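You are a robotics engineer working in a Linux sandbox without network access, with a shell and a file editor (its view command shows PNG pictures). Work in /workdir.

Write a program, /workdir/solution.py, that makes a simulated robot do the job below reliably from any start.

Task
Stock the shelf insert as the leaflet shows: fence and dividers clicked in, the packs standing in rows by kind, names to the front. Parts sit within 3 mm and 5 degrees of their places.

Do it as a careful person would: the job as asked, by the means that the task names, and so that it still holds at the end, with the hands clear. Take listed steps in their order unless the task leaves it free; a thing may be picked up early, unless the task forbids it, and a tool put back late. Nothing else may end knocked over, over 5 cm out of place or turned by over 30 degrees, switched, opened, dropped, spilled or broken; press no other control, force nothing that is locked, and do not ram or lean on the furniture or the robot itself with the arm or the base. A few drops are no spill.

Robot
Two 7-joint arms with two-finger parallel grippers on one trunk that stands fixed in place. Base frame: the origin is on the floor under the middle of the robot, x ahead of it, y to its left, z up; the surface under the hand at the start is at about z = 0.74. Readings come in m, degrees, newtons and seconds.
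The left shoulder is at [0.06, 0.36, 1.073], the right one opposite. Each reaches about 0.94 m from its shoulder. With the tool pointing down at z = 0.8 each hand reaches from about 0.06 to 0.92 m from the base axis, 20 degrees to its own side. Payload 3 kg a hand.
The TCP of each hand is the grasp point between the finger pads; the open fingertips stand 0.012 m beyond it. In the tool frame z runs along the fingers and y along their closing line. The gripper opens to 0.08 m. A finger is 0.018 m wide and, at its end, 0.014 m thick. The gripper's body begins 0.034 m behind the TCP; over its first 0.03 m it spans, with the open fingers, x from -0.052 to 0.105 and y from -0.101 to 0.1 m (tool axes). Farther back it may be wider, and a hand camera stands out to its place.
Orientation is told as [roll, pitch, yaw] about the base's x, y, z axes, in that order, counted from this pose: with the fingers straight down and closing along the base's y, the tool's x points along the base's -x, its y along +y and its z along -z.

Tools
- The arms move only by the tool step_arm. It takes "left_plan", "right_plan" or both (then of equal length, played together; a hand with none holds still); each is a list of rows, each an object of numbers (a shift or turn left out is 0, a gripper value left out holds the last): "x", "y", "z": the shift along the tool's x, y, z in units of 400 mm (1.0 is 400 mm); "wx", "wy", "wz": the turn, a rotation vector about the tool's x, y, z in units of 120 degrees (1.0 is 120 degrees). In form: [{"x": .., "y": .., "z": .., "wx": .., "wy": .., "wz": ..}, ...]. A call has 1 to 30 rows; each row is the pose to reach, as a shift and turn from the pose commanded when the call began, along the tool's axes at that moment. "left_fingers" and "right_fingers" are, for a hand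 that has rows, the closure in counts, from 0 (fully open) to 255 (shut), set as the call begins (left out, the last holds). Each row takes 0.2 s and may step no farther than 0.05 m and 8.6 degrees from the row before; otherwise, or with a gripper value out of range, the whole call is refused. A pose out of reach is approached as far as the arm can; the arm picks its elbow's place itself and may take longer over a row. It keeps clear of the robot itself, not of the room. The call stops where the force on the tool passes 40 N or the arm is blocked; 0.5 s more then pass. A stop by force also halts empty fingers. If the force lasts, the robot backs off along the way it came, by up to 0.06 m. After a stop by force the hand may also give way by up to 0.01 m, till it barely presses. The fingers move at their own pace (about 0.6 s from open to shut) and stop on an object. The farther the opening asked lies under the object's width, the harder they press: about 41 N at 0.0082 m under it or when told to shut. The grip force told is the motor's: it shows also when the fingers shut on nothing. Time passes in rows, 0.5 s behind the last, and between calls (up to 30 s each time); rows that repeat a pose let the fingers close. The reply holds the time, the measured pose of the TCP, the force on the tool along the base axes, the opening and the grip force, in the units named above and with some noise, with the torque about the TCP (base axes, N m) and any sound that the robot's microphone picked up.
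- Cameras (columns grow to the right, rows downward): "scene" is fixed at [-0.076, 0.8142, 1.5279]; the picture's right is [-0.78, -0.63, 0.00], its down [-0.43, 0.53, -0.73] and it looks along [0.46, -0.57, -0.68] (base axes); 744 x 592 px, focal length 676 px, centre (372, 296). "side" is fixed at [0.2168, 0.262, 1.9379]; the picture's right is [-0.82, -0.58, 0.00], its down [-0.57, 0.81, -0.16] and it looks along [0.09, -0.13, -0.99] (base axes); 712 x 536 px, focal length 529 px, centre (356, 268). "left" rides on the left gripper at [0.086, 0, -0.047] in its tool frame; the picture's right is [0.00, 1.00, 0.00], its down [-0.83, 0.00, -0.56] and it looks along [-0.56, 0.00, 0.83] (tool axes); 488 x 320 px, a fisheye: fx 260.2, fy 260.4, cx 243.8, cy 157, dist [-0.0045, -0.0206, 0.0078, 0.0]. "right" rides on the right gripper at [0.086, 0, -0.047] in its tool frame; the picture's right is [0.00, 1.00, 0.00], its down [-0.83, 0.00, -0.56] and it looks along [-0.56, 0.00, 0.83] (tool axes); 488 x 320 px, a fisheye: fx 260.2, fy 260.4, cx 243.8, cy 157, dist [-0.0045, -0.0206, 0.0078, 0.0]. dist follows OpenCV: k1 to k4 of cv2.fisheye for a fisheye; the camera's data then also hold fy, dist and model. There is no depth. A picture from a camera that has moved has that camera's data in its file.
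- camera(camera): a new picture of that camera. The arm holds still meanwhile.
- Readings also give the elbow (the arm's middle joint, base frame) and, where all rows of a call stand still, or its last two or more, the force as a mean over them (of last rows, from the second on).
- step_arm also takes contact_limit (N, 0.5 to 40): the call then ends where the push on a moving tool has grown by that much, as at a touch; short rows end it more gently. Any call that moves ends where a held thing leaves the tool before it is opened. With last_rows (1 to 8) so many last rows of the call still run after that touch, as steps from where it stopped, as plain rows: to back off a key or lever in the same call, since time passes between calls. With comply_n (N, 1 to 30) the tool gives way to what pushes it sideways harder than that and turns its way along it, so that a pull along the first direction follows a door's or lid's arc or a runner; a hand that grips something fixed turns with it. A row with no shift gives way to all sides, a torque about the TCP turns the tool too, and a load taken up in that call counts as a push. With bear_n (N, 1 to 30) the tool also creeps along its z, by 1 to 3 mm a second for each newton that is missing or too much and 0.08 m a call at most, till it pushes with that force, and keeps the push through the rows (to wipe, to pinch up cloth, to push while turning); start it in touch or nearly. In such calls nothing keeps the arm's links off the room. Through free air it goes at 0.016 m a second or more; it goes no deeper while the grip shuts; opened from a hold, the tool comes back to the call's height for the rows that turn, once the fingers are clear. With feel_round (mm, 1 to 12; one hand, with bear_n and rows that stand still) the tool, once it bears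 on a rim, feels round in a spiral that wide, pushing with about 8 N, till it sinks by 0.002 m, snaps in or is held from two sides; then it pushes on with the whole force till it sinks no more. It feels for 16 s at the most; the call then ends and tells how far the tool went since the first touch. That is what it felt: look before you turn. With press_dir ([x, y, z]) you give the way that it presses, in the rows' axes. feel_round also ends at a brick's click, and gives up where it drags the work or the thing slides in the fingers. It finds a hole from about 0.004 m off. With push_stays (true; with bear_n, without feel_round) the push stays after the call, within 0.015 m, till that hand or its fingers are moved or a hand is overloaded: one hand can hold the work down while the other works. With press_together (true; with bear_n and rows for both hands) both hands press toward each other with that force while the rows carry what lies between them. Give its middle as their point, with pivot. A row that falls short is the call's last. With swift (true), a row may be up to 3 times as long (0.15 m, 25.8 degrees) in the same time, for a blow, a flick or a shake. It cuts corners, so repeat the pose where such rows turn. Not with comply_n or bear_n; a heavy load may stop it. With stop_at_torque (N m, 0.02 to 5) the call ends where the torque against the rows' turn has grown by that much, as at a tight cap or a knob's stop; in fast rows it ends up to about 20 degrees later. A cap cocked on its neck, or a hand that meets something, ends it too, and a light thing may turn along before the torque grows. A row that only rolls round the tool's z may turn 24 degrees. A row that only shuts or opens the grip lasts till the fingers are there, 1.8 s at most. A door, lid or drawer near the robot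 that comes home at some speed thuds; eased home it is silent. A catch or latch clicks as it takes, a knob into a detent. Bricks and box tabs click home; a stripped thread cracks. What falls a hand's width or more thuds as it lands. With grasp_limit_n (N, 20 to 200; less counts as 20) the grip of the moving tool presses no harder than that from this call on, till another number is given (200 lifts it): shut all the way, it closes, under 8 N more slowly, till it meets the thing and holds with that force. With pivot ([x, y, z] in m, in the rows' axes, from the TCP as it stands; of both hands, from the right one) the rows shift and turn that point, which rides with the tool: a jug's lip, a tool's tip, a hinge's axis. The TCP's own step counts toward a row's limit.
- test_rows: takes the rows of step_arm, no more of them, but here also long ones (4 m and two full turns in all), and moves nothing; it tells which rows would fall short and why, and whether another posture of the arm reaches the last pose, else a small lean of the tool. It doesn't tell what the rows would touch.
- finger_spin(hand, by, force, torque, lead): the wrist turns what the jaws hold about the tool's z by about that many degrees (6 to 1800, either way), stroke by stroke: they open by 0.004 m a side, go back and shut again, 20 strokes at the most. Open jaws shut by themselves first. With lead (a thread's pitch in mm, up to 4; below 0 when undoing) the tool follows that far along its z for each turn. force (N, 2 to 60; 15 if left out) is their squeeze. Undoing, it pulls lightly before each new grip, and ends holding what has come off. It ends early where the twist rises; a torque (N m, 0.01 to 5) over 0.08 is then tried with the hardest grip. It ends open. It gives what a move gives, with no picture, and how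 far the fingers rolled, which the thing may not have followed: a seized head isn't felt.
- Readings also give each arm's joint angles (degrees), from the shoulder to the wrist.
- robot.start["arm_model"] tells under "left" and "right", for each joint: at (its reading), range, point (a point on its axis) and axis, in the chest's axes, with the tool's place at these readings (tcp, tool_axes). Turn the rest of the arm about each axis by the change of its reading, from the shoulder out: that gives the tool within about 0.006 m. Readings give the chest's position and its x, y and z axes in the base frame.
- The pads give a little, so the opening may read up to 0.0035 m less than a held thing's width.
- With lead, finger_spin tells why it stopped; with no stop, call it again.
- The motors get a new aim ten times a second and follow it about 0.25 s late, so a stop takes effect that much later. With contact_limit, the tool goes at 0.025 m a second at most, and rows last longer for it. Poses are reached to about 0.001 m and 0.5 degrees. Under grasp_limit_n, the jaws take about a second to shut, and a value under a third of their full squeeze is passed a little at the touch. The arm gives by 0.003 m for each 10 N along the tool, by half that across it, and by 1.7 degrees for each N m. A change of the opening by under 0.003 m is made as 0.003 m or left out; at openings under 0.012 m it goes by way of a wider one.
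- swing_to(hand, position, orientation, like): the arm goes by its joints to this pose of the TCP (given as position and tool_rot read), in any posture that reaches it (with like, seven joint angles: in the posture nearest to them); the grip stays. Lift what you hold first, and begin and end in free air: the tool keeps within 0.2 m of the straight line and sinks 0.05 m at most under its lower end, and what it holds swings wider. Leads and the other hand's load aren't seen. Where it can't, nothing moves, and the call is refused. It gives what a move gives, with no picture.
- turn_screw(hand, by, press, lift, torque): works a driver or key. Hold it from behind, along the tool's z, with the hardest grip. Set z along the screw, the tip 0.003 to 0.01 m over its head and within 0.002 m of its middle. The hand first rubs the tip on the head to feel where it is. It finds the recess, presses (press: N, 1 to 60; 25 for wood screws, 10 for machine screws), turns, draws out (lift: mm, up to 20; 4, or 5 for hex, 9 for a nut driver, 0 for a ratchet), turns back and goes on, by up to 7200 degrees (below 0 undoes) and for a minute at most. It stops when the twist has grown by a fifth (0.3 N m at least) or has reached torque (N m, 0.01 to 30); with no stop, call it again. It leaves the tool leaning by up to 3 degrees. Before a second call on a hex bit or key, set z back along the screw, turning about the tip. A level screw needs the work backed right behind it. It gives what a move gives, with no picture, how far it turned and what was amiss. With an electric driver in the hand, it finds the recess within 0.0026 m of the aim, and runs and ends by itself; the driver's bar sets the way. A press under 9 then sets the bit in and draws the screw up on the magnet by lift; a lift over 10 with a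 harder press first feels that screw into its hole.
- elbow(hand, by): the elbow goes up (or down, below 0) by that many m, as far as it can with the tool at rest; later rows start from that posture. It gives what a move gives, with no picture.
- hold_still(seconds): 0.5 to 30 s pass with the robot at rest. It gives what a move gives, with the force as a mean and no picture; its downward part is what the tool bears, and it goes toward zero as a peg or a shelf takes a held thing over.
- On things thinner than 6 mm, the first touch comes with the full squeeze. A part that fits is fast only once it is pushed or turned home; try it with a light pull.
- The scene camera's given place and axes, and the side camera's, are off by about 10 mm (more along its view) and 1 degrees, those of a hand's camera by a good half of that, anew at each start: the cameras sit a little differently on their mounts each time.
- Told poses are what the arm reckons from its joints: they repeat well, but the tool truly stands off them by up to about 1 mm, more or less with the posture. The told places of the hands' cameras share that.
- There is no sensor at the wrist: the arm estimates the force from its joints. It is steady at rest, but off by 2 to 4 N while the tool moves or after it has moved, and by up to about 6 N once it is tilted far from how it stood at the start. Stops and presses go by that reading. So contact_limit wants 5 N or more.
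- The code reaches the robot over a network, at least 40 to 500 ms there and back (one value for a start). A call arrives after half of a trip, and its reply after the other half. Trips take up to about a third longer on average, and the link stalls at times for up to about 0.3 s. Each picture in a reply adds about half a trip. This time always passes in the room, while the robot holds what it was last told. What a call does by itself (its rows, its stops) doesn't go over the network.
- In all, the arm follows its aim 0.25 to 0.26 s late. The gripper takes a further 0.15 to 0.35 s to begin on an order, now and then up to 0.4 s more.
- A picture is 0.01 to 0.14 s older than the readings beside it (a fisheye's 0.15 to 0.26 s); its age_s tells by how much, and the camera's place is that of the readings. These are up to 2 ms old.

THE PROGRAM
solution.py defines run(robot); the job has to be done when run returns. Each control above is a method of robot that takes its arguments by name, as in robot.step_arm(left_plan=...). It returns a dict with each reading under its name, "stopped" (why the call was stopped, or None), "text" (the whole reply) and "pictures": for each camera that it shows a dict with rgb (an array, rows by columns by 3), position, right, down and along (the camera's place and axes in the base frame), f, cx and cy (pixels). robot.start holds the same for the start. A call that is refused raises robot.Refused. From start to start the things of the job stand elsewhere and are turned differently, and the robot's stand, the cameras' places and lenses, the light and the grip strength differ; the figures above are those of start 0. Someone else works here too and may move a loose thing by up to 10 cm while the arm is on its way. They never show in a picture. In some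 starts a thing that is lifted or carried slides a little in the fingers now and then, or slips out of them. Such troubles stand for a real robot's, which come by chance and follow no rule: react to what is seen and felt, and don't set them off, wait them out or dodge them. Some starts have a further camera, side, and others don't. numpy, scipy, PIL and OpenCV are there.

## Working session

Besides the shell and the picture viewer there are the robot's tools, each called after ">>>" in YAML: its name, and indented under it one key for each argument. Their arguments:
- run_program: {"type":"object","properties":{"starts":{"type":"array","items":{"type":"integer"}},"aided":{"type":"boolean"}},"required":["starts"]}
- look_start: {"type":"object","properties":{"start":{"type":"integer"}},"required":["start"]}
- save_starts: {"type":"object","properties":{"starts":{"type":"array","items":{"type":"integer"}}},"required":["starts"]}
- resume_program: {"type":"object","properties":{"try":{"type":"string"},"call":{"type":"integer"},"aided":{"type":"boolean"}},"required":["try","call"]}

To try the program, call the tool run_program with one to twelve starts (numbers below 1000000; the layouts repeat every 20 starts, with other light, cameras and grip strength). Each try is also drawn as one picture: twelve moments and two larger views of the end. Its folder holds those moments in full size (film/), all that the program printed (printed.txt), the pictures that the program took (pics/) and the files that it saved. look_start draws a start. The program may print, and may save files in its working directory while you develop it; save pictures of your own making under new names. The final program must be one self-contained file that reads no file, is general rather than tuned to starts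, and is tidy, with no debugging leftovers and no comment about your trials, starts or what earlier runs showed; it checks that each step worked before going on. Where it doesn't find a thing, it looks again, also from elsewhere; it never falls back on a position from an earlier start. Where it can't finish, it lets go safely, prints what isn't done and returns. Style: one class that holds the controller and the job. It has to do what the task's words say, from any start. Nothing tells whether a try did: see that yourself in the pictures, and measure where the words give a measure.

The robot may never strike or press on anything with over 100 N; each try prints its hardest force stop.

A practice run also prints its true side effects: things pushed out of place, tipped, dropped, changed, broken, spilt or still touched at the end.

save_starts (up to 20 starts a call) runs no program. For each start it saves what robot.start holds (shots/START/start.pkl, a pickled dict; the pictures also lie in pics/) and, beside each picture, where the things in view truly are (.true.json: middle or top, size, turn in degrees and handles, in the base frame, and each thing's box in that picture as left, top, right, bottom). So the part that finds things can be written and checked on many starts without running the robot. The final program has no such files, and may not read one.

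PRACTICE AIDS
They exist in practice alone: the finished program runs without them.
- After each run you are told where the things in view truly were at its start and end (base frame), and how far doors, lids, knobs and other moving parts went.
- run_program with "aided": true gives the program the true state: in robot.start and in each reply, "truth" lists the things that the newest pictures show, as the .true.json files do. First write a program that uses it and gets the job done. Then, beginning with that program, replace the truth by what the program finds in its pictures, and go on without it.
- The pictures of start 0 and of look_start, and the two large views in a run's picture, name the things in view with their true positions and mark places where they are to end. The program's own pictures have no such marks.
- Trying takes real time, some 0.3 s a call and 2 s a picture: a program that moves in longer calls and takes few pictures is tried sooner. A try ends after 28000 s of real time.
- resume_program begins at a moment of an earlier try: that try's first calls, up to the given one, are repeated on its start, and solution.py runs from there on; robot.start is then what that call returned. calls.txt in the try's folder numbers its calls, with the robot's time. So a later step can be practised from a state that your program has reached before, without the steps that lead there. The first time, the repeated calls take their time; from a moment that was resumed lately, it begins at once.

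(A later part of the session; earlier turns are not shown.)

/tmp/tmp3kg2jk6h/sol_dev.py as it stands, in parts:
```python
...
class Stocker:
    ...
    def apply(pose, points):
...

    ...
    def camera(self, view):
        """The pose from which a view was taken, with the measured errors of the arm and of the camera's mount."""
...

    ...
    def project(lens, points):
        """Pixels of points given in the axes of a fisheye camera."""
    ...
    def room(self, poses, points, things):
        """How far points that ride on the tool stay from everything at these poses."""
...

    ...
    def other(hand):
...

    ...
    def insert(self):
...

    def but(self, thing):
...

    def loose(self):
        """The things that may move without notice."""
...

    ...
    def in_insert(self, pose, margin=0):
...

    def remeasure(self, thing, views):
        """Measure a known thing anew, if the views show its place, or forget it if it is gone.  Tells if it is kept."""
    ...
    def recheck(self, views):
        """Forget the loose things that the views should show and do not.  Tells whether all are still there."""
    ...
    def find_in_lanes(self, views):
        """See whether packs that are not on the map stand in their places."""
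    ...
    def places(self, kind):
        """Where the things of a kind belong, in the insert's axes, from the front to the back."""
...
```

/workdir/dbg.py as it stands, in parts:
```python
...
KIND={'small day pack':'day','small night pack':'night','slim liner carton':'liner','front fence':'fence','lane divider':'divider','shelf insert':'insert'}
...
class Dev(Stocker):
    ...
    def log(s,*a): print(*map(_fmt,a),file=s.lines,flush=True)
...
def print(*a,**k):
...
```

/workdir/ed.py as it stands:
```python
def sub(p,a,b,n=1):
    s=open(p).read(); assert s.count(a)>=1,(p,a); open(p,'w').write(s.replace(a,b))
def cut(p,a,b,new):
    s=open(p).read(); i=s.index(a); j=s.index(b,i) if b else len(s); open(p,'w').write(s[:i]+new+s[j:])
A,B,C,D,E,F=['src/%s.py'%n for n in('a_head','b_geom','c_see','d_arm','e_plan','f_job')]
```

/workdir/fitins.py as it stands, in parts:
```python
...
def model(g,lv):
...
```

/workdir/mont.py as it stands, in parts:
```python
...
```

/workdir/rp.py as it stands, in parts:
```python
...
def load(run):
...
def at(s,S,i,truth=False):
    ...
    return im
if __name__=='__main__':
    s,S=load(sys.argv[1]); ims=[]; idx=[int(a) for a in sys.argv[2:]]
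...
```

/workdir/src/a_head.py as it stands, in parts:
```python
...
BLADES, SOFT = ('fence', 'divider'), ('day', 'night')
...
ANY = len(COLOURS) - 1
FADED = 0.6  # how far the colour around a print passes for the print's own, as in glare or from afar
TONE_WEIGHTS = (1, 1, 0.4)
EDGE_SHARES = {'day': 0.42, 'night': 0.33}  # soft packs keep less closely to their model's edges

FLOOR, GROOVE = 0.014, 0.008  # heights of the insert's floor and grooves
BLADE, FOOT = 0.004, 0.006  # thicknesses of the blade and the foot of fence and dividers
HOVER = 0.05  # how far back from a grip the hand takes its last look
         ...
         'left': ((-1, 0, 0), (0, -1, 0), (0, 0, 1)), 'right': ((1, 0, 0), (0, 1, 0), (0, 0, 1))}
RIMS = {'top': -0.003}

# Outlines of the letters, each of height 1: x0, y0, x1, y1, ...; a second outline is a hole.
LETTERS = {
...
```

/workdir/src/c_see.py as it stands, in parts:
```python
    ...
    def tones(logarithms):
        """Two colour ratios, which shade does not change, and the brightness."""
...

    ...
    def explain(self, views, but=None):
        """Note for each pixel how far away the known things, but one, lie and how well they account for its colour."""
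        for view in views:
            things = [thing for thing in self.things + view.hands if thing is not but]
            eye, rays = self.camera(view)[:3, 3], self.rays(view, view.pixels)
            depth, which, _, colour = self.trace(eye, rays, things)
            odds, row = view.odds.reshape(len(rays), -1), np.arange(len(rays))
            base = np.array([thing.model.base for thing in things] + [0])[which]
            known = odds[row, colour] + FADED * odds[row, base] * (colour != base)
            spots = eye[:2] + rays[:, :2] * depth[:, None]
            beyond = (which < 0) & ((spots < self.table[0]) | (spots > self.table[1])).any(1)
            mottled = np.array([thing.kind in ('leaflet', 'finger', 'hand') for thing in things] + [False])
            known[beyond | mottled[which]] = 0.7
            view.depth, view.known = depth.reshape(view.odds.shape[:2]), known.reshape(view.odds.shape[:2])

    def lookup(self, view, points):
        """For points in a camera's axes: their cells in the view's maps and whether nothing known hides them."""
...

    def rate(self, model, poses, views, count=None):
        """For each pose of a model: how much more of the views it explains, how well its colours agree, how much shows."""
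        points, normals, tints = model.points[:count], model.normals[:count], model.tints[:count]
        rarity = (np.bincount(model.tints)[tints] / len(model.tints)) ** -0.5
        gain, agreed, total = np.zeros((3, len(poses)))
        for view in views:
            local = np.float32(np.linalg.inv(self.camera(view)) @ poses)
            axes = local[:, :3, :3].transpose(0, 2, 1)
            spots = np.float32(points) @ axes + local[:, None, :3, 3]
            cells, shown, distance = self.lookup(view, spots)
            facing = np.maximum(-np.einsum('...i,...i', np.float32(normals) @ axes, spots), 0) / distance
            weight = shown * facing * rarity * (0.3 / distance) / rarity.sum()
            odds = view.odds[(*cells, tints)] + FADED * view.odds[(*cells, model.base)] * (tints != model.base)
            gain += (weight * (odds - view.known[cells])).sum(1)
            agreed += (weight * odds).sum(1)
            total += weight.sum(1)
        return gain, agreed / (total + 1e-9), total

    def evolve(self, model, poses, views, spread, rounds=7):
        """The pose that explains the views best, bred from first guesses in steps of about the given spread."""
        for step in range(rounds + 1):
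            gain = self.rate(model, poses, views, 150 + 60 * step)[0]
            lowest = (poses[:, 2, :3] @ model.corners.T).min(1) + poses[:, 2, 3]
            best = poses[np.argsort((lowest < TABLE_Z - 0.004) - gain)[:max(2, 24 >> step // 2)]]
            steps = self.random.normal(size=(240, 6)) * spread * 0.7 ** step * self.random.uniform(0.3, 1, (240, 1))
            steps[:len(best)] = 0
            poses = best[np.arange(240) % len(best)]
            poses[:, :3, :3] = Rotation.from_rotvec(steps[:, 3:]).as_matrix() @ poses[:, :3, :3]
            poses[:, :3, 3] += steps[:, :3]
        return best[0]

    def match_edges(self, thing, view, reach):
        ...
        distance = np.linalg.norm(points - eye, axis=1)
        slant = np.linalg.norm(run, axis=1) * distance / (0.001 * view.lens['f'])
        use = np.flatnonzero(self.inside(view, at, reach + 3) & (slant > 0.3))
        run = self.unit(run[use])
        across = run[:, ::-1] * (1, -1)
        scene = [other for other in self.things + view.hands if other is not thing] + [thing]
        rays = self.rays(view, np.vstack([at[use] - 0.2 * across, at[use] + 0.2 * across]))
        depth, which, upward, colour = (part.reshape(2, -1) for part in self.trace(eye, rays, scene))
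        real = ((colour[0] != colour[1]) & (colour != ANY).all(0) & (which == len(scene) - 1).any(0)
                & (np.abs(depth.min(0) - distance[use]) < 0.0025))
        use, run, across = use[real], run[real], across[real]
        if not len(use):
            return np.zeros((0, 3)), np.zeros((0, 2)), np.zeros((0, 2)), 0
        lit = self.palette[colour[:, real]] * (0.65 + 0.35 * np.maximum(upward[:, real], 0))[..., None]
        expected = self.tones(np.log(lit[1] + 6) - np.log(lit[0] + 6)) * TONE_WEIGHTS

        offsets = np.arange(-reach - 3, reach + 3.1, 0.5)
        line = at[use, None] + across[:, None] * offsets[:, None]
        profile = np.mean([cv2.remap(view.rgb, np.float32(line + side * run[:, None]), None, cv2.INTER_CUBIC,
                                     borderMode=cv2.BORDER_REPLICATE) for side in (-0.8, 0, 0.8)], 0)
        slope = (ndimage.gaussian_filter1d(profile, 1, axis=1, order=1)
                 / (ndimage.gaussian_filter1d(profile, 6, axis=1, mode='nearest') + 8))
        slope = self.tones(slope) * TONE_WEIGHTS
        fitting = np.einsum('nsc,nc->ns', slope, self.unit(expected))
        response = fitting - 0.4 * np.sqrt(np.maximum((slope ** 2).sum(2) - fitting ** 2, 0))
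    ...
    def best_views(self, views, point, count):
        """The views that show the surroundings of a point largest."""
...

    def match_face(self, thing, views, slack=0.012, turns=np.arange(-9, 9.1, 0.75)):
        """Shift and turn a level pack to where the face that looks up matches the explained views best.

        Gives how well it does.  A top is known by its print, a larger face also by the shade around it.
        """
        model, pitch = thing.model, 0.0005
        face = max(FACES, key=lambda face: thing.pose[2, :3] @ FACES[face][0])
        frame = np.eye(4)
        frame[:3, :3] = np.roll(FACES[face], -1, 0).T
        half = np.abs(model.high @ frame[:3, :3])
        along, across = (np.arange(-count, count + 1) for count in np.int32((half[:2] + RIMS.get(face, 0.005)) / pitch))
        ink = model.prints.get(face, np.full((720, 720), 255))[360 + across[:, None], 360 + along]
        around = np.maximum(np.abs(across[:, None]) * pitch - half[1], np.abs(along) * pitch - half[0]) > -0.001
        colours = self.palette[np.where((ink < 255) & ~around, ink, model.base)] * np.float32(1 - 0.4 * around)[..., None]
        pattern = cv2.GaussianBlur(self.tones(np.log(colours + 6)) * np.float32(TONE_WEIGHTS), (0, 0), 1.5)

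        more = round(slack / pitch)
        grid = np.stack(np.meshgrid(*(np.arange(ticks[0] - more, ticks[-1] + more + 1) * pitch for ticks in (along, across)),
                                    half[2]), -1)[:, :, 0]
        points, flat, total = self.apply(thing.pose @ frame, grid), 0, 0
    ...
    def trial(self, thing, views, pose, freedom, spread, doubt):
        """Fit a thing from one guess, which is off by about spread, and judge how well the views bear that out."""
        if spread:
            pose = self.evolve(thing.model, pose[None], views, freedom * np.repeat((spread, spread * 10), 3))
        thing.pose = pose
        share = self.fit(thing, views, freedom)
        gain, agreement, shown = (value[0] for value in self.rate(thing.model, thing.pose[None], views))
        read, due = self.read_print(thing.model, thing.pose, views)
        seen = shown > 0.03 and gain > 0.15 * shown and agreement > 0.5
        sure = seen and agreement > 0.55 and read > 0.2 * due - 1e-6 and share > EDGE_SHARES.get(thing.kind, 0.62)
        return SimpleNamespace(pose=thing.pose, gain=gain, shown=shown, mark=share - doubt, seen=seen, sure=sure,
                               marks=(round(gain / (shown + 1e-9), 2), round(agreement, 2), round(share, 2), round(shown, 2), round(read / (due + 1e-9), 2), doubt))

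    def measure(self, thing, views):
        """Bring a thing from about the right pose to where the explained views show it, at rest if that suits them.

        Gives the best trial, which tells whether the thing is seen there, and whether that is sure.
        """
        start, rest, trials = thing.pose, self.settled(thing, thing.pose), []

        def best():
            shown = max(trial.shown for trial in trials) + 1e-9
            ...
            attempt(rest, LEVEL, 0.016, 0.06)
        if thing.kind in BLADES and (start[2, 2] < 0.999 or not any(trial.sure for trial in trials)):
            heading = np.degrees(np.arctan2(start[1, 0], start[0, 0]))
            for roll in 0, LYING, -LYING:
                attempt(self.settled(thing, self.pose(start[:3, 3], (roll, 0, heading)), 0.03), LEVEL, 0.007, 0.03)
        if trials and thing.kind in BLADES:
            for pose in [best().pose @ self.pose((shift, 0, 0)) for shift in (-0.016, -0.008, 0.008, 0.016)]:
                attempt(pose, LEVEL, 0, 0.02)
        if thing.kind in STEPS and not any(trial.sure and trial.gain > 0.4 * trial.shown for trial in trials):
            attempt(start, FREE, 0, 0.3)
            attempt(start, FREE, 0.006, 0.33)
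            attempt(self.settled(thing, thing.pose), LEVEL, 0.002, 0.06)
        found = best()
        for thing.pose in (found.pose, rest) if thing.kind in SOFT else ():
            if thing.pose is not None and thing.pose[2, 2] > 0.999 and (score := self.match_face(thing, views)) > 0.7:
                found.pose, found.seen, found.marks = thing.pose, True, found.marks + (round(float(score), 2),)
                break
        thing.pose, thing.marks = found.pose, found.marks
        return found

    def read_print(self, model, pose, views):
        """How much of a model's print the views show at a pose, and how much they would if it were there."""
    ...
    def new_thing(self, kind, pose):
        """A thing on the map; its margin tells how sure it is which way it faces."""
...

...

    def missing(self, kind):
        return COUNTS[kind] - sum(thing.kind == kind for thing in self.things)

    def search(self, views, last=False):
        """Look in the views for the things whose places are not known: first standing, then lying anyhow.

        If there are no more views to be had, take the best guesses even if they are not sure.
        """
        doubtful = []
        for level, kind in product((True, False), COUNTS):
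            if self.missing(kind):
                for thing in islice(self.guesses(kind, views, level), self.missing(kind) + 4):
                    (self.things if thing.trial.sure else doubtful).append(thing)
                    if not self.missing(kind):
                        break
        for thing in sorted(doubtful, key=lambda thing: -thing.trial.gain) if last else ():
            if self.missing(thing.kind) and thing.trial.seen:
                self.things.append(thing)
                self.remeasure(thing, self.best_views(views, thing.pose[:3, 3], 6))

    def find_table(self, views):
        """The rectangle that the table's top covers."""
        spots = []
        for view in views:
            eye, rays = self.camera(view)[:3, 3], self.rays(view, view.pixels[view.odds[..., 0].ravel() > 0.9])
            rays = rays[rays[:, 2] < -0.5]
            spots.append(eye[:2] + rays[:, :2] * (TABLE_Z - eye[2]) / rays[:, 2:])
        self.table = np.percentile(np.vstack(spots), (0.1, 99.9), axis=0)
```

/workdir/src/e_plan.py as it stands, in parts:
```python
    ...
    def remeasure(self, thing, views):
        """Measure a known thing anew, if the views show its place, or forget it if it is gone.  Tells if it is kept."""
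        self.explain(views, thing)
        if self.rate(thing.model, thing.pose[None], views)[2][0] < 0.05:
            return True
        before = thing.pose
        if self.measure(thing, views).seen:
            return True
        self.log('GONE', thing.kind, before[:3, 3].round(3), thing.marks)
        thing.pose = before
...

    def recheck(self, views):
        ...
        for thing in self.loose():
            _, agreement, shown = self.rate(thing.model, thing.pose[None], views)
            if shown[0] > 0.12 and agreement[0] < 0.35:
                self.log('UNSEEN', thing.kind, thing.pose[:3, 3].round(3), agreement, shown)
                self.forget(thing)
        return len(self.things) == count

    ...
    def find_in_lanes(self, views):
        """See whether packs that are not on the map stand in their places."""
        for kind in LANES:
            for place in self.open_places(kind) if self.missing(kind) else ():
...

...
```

```bash
cd /workdir; cat > r3.py <<'E'
from rp import *
ims=[]
for run,i0,p in (('023_start203',114,(.4705,-.0646,-97)),('023_start210',101,(.3958,.0613,0)),('023_start214',111,(.4394,.1117,-.7))):
    s,S=load(run); V=[at(s,S,i) for i in range(i0,i0+17)]; s.explain(V)
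    pose=s.pose((p[0],p[1],.771),(90,0,p[2]))
    g=np.stack(np.meshgrid(np.arange(-.06,.06,.00025),np.arange(.06,-.06,-.00025),.017),-1)[:,:,0]; P=s.apply(pose,g@np.array([[-1,0,0],[0,0,1],[0,1,0]])); flat=0; tot=1e-9
    for v in V:
        l=s.apply(np.linalg.inv(s.camera(v)),P); _,sh,d=s.lookup(v,l)
        w=np.float32(sh*np.maximum(s.camera(v)[2,3]-P[...,2],0)**2/d**4)[...,None]
        flat=flat+w*cv2.remap(v.rgb,np.float32(s.project(v.lens,l)),None,cv2.INTER_LINEAR); tot=tot+w
    f=(flat/tot); print(f[200:300,180:300].mean((0,1)),f[110:140,280:380].mean((0,1)),f[115:135,110:220].mean((0,1)),f[60:75,150:330].mean((0,1)),f[410:420,150:330].mean((0,1)))
    f=f.clip(0,255).astype('u1')
    for k in range(0,480,40): f[k,::4]=f[::4,k]=(255,0,0)
    ims.append(f[...,::-1])
cv2.imwrite('v/m.png',np.hstack(ims))
E
OMP_NUM_THREADS=1 python r3.py
```

```text
[166.53282 170.96187 167.48213] [177.4646  175.90134 171.19295] [138.8367  151.14877 149.06071] [118.31302 119.74208 119.67024] [87.05124 85.96133 84.89631]
[159.1269  166.04013 165.06544] [188.35037 188.13551 186.70006] [140.83    155.16982 155.5598 ] [65.49635 65.89551 67.32301] [31.62939  33.493286 34.92329 ]
[163.99072 171.22913 168.0389 ] [148.08801 149.32831 145.70097] [149.10214 161.30351 159.07741] [25.93573  28.20504  29.597937] [88.92092 86.43143 84.32542]
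```

View /workdir/v/m.png

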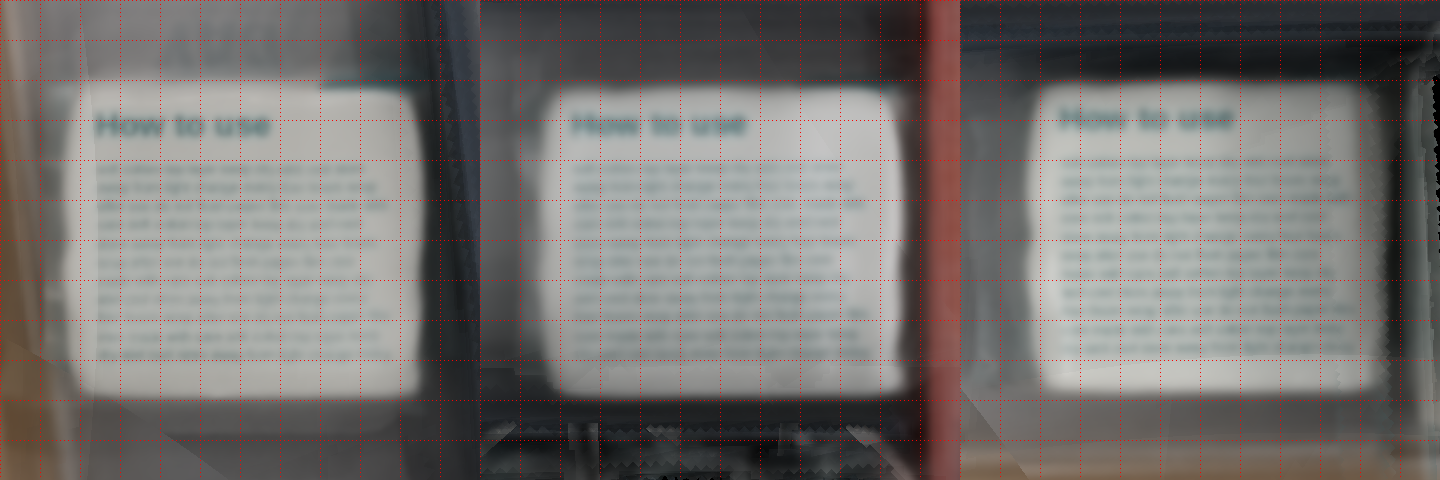

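```bash
cd /workdir; cat > e4.py <<'E'
from ed import *
sub(A,"RIMS = {'top': -0.003}\n\n","")
sub(C,"""        along, across = (np.arange(-count, count + 1) for count in np.int32((half[:2] + RIMS.get(face, 0.005)) / pitch))
""","""        reach = half[:2] + (-0.003 if face == 'top' else 0.005)
        along, across = (np.arange(-count, count + 1) for count in np.int32(reach / pitch))
""")
# the colour that the known things would show
sub(C,"""            view.depth, view.known = depth.reshape(view.odds.shape[:2]), known.reshape(view.odds.shape[:2])
""","""            colour[beyond | mottled[which]] = ANY
            view.depth, view.known, view.colour = (part.reshape(view.odds.shape[:2]) for part in (depth, known, colour))
""")
cut(C,"    def rate(","    def evolve(",'''    def rate(self, model, poses, views, count=None):
        """Rate poses of a model in the explained views.

        For each: how much more it explains (gain), how well its colours agree, how much of it shows, and how much
        shows against another colour (contrast).
        """
        points, normals, tints = model.points[:count], model.normals[:count], model.tints[:count]
        rarity = (np.bincount(model.tints)[tints] / len(model.tints)) ** -0.5
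        sums = np.zeros((4, len(poses)))
        for view in views:
            local = np.float32(np.linalg.inv(self.camera(view)) @ poses)
            axes = local[:, :3, :3].transpose(0, 2, 1)
            spots = np.float32(points) @ axes + local[:, None, :3, 3]
            cells, shown, distance = self.lookup(view, spots)
            facing = np.maximum(-np.einsum('...i,...i', np.float32(normals) @ axes, spots), 0) / distance
            weight = shown * facing * rarity * (0.3 / distance) / rarity.sum()
            odds = view.odds[(*cells, tints)] + FADED * view.odds[(*cells, model.base)] * (tints != model.base)
            sums += [(weight * part).sum(1) for part in (odds - view.known[cells], odds, 1, view.colour[cells] != tints)]
        return SimpleNamespace(gain=sums[0], agreement=sums[1] / (sums[2] + 1e-9), shown=sums[2], contrast=sums[3])

    def rating(self, thing, views):
        """The rating of a thing at its pose."""
        return SimpleNamespace(**{key: row[0] for key, row in vars(self.rate(thing.model, thing.pose[None], views)).items()})

''')
sub(C,"150 + 60 * step)[0]","150 + 60 * step).gain")
cut(C,"        gain, agreement, shown = (value[0]","    def measure(",'''        found, (read, due) = self.rating(thing, views), self.read_print(thing.model, thing.pose, views)
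        found.pose, found.mark = thing.pose, share - doubt
        found.seen = found.shown > 0.03 and found.gain > 0.15 * found.contrast and found.agreement > 0.5
        found.sure = (found.seen and found.gain > 0.08 * found.shown and found.agreement > 0.55 and read > 0.2 * due - 1e-6
                      and share > EDGE_SHARES.get(thing.kind, 0.62))
        found.marks = (round(found.gain / (found.contrast + 1e-9), 2), round(found.agreement, 2), round(share, 2), round(found.shown, 2), round(read / (due + 1e-9), 2), doubt)
        return found

''')
sub(C,"trial.gain > 0.4 * trial.shown for trial in trials","trial.gain > 0.4 * trial.contrast for trial in trials")
cut(C,"        for thing.pose in (found.pose, rest) if thing.kind in SOFT else ():","        thing.pose, thing.marks =",'''        for thing.pose in (found.pose, rest) if thing.kind in SOFT else ():
            if thing.pose is not None and self.shows_face(thing) and (score := self.match_face(thing, views)) > MATCH:
                found.pose, found.seen, found.marks = thing.pose, True, found.marks + (round(float(score), 2),)
                break
''')
sub(C,"    def match_face(",'''    def shows_face(self, thing):
        """Whether a soft pack is best measured by the face that looks up: if upright, or white in the white insert."""
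        return thing.pose[2, 2] > 0.999 or thing.kind == 'day' and abs(thing.pose[2, 1]) > 0.999 and self.in_insert(thing.pose)

    def match_face(''')
sub(A,"\nFLOOR, GROOVE","MATCH = 0.7  # the least correlation by which a pack's face is known\n\nFLOOR, GROOVE")
sub(A,"model's edges\n\nMATCH","model's edges\nMATCH") if "model's edges\n\nMATCH" in open(A).read() else None
cut(C,"        real = ((colour[0] != colour[1])","        offsets = np.arange",'''        light = 0.65 + 0.35 * np.maximum(upward, 0)
        shaded = np.array([other.kind == 'insert' and other is not thing for other in scene] + [False])[which]
        shaded &= (colour[0] == colour[1]) & (light[::-1] > 0.85)  # a white face shows against the insert's shade
        real = (((colour[0] != colour[1]) | shaded.any(0)) & (colour != ANY).all(0) & (which == len(scene) - 1).any(0)
                & (np.abs(depth.min(0) - distance[use]) < 0.0025))
        use, run, across = use[real], run[real], across[real]
        if not len(use):
            return np.zeros((0, 3)), np.zeros((0, 2)), np.zeros((0, 2)), 0
        lit = (self.palette[colour] * (light * (1 - 0.35 * shaded))[..., None])[:, real]
        expected = self.tones(np.log(lit[1] + 6) - np.log(lit[0] + 6)) * TONE_WEIGHTS

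''')
sub(E,"self.rate(thing.model, thing.pose[None], views)[2][0] < 0.05","self.rating(thing, views).shown < 0.05")
sub(E,"""            _, agreement, shown = self.rate(thing.model, thing.pose[None], views)
            if shown[0] > 0.12 and agreement[0] < 0.35:
                self.log('UNSEEN', thing.kind, thing.pose[:3, 3].round(3), agreement, shown)
""","""            rating = self.rating(thing, views)
            if rating.shown > 0.12 and rating.agreement < 0.35:
                self.log('UNSEEN', thing.kind, thing.pose[:3, 3].round(3), rating.agreement, rating.shown)
""")
sub(E,'''        """See whether packs that are not on the map stand in their places."""
''','''        """See whether packs that are not on the map stand in their places, or a white one lies in a lane."""
''')
sub(E,'''                    self.things.append(thing)

    def find_all''','''                    self.things.append(thing)
        for roll in (90, -90) * self.missing('day'):
            thing = self.new_thing('day', self.insert.pose @ self.pose((0, 0, FLOOR + self.models['day'].high[1]), (roll, 0, 0)))
            self.explain(views)
            near = self.best_views(views, thing.pose[:3, 3], 14)
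            score = self.match_face(thing, near, 0.135, np.arange(0, 360, 5))
            self.log('lying', roll, score, thing.pose[:3, 3].round(3), self.rating(thing, near))
            if score > MATCH and self.rating(thing, near).gain > 0 and self.missing('day'):
                self.things.append(thing)

    def find_all''')
sub(C,"""                    (self.things if thing.trial.sure else doubtful).append(thing)
""","""                    if self.rests(thing):
                        (self.things if thing.trial.sure else doubtful).append(thing)
""")
sub(C,"    def missing(",'''    def rests(self, thing):
        """Whether a thing could be where it seems to: it neither hangs in the air nor sticks in another."""
        return abs(self.room([thing.pose], np.vstack((thing.model.corners, thing.model.points)), self.but(thing))) < 0.012

    def missing(''')
E
PYTHONPATH=. python e4.py; grep -n "self.rate(" src/*; sed -n 36,44p src/a_head.py
cat > r4.py <<'E'
from rp import *
import re
np.set_printoptions(suppress=True,precision=3)
def cases():
    for f in sorted(glob.glob('runs/023_*/log.txt'))+['runs/022_start137/log.txt','runs/022_start139/log.txt']:
        L=open(f).read().split('\n')
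        for i,l in enumerate(L):
            m=re.match(r'TROUBLE (dropped|the \w+ slipped out of the fingers) \S+ pic (\d+)',l)
            if m and any(x.startswith('anchor') for x in L[i+1:i+4]): yield f.split('/')[1],int(m.group(2))
def report(s,tr):
    out=[]
    for t in tr:
        k=KIND.get(t['name'])
        if k in M.LANES and s.in_insert(s.pose(t['centre']),.05):
            c=[x for x in s.things if x.kind==k]; x=min(c,key=lambda x:np.linalg.norm(x.pose[:3,3]-t['centre']))
            e=(x.pose[:3,3]-t['centre'])*1000; tilt=np.degrees(np.arccos(x.pose[2,2].clip(-1,1)))
            if t['tilt']>2 or abs(e).max()>4: out.append(f"{k} t{t['tilt']}/{tilt:.0f} e{e.round(0)}")
    return out
if __name__=='__main__':
  C=list(cases())
  for j,(run,i0) in enumerate(C):
    if len(sys.argv)>2 and j%2!=int(sys.argv[2]) or sys.argv[1]!='all' and str(j) not in sys.argv[1].split(','): continue
    s,S=load(run); L=[]; s.log=lambda *a:L.append(a); s.truth_error=lambda *a:''; t0=time.time()
    if len(sys.argv)==2: s.log2=s.log=lambda *a:print(*a)
    V=[at(s,S,i) for i in range(i0,i0+17)]; point=np.r_[s.insert.pose[:2,3],.77]
    for t in s.things: t.clicked=t.kind in M.BLADES and s.in_insert(t.pose)
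    s.recheck(V)
    for t in s.loose():
        if s.in_insert(t.pose): s.remeasure(t,s.best_views(V,t.pose[:3,3],4))
    s.find_in_lanes(V); s.search(V)
    print(j,run,i0,{k:s.missing(k) for k in M.COUNTS if s.missing(k)},report(s,S[i0+2]['truth']),[(a[0],a[1]) for a in L if a[0]!='lying'],[round(float(a[2]),2) for a in L if a[0]=='lying'],round(time.time()-t0),flush=True)
E
export OMP_NUM_THREADS=1; timeout 560 python r4.py all 0 > o0 2>&1 & timeout 560 python r4.py all 1 > o1 2>&1; wait; sort -n o0 o1
```

```text
src/c_see.py:93:        return SimpleNamespace(**{key: row[0] for key, row in vars(self.rate(thing.model, thing.pose[None], views)).items()})
src/c_see.py:98:            gain = self.rate(model, poses, views, 150 + 60 * step).gain
# Colours as lit from above.  'any' stands for what cannot be foretold.
COLOURS = {
    'table': (130, 99, 69), 'white': (210, 208, 202), 'teal': (86, 128, 132), 'slate': (64, 70, 80),
    'orange': (212, 132, 94), 'maroon': (102, 59, 64), 'lilac': (172, 157, 188), 'indigo': (80, 66, 116),
    'red': (138, 50, 42), 'any': (1, 255, 1),
}
ANY = len(COLOURS) - 1
FADED = 0.6  # how far the colour around a print passes for the print's own, as in glare or from afar

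0 023_start201 95 {'day': 1} ['day t16/0 e[-51. -31. -11.]'] [] [0.62, 0.46] 43
1 023_start201 121 {'day': 1} ['day t49/0 e[-31.  51. -43.]'] [] [0.66, 0.48] 41
2 023_start201 188 {} ['liner t90/90 e[ 1. -1. -1.]', 'day t0/0 e[ 4. -0.  1.]'] [] [] 25
3 023_start202 99 {} ['day t75/75 e[ 1. -0.  1.]'] [] [0.63, 0.47] 39
4 023_start203 114 {} ['day t90/90 e[ 1. -2.  0.]'] [] [0.77, 0.48] 18
5 023_start204 119 {} ['night t90/90 e[-1.  1. -1.]'] [] [] 18
6 023_start205 109 {} ['night t43/43 e[ 1. -0.  0.]'] [] [] 20
7 023_start206 121 {} [] [] [] 8
8 023_start206 151 {} ['liner t33/33 e[-0. -2. -1.]'] [] [] 24
9 023_start207 89 {} [] [] [] 9
10 023_start207 117 {} ['day t76/0 e[-81.  -6.   2.]'] [] [0.62, 0.47] 24
11 023_start207 178 {} ['liner t39/39 e[ 1.  0. -1.]'] [] [] 22
12 023_start208 147 {} ['liner t11/11 e[-0. -0. -0.]'] [] [] 16
13 023_start208 175 {} ['liner t90/90 e[-1. -0.  0.]'] [] [] 27
14 023_start210 101 {} ['day t90/90 e[-1. -1.  0.]'] [] [0.87, 0.49] 20
15 023_start211 91 {'day': 1} ['day t17/0 e[-61. -30. -11.]'] [] [0.59, 0.47] 46
16 023_start211 117 {} [] [] [] 9
17 023_start211 163 {} ['night t90/90 e[ 0.  1. -1.]'] [] [] 18
18 023_start214 89 {} [] [] [0.63, 0.48] 36
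19 023_start214 111 {} ['day t90/90 e[1. 3. 0.]'] [] [0.82, 0.47] 21
20 023_start215 95 {} [] [] [] 7
21 023_start215 135 {} [] [] [] 14
22 022_start137 123 {} ['night t90/90 e[ 2.  1. -1.]'] [] [] 17
23 022_start137 263 {'night': 1} ['night t180/0 e[-64.  -0.   0.]'] [] [] 30
24 022_start139 51 {} [] [] [] 28
25 022_start139 126 {} [] [] [0.62, 0.48] 27
```

```bash
cd /workdir; export OMP_NUM_THREADS=1; sed -i 's/s.log2=s.log=lambda \*a:print(\*a)/s.log2=s.log=lambda *a:print(*[tuple(map(float,x)) if type(x) is tuple else x for x in a if type(x) is not NS])/' r4.py; python r4.py 0,1 > o0 2>&1 & python r4.py 10,15 > o1 2>&1; wait; cat o0 o1 | grep -E '^[0-9]|\[0\.[3-6]' | cut -c1-120; for n in 201 211 207; do grep -A1 -B3 -E '^== day .*0\.(804|837|791)\]' runs/023_start$n/log.txt | grep -E 'guess|==' | cut -c1-110; done
```

```text
lying -90 0.4613475 [0.387 0.008 0.771]
day True False [0.331 0.273 0.78 ] (0.81, 0.87, 0.16, 0.8, 0.0, 0.03) 0.79
day True False [0.331 0.288 0.78 ] (0.82, 0.89, 0.16, 0.76, -0.0, 0.03) 0.77
day True False [0.331 0.271 0.78 ] (0.73, 0.83, 0.15, 0.71, 0.0, 0.06) 0.76
day False False [0.312 0.4   0.764] (0.91, 0.98, 0.17, 0.52, 0.0, 0.3) 0.84
day False False [0.309 0.33  0.757] (0.91, 0.95, 0.3, 0.62, -0.0, 0.0) 0.82
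0 023_start201 95 {'day': 1} ['day t16/0 e[-51. -31. -11.]'] [] [] 38
lying -90 0.4842249 [0.503 0.096 0.771]
day True False [0.331 0.313 0.78 ] (0.83, 0.92, 0.21, 0.57, -0.0, 0.0) 0.77
day True False [0.331 0.305 0.78 ] (0.82, 0.91, 0.19, 0.58, -0.0, 0.0) 0.74
day False False [0.309 0.357 0.757] (0.91, 0.96, 0.33, 0.51, 0.0, 0.03) 0.8
1 023_start201 121 {'day': 1} ['day t49/0 e[-31.  51. -43.]'] [] [] 37
lying 90 0.6209667 [0.408 0.048 0.771]
lying -90 0.47363943 [0.412 0.031 0.771]
day True False [0.545 0.181 0.779] (0.4, 0.75, 0.25, 1.34, 0.32, 0.33) 0.5
10 023_start207 117 {} ['day t76/0 e[-81.  -6.   2.]'] [] [] 21
15 023_start211 91 {'day': 1} ['day t17/0 e[-61. -30. -11.]'] [] [] 39
 guess day True False [0.536 0.163 0.794] (0.09 0.59 0.14 1.36 -0.09 0.06) 0.28
 guess day True True [0.558 0.143 0.804] (0.43 0.78 0.66 1.61 0.7 0.33) 0.28
== day [0.558 0.143 0.804] 718 pic 112
 guess day True False [0.84 0.033 0.78] (0.19 0.89 0 0.64 0.09 0) 0.23
 guess day False True [0.577 0.063 0.837] (0.38 0.92 0.75 1.92 1.04 0.3) 0.28
== day [0.577 0.063 0.837] 951.5 pic 138
 guess day False False [0.489 0.149 0.771] (0.05 0.75 0.08 1.54 0.05 0) 0.35
 guess day False True [0.475 0.145 0.804] (0.4 0.86 0.62 1.9 0.8 0.33) 0.34
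== day [0.475 0.145 0.804] 602 pic 108
 guess day False False [0.532 0.17 0.793] (0.36 0.82 0.36 1.93 0.46 0.33) 0.49
 guess day False True [0.531 0.171 0.791] (0.37 0.86 0.6 1.95 0.73 0.33) 0.43
== day [0.531 0.171 0.791] 775.1 pic 134
```

```bash
cd /workdir; ls; wc -l src/*; cat mk.sh; cat ed.py
```

```text
an1.py
an2.py
an3.py
an4.py
b1.py
b2.py
b2s.py
b3.py
b3s.py
b5.py
b6.py
base.py
cal1.py
dbg.py
dev.py
e1.py
e2.py
e3.py
e4.py
ed.py
ev.py
ex1.py
ex2.py
ex3.py
ex4.py
ex5.py
ex6.py
faces.py
fe.py
fitins.py
k1.py
k2.py
k3.py
kin.py
lay.pkl
lay.py
lay2.py
leaf.py
leaf2.py
leaf3.py
lg.sh
mk.sh
mont.py
o0
o1
ortho.py
pics
r1.py
r2.py
r3.py
r4.py
rp.py
runs
shots
sl.py
sm.sh
solution.py
src
src_018
src_022
src_v1
start0
t1.py
t10.py
t2.py
t3.py
t4.py
t5.py
t6.py
t7.py
t8.py
t9.py
tab.py
tp.py
tq.py
tr.py
v
vis0.py
xa.py
xb.py
xc.py
xd.py
xe.py
xf.py
xi.py
   141 src/a_head.py
   182 src/b_geom.py
   443 src/c_see.py
   252 src/d_arm.py
   366 src/e_plan.py
   349 src/f_job.py
  1733 total
#!/bin/bash
cd /workdir; cat src/*.py dbg.py $1 > solution.py; python -c "import solution"
def sub(p,a,b,n=1):
    s=open(p).read(); assert s.count(a)>=1,(p,a); open(p,'w').write(s.replace(a,b))
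def cut(p,a,b,new):
    s=open(p).read(); i=s.index(a); j=s.index(b,i) if b else len(s); open(p,'w').write(s[:i]+new+s[j:])
A,B,C,D,E,F=['src/%s.py'%n for n in('a_head','b_geom','c_see','d_arm','e_plan','f_job')]
```

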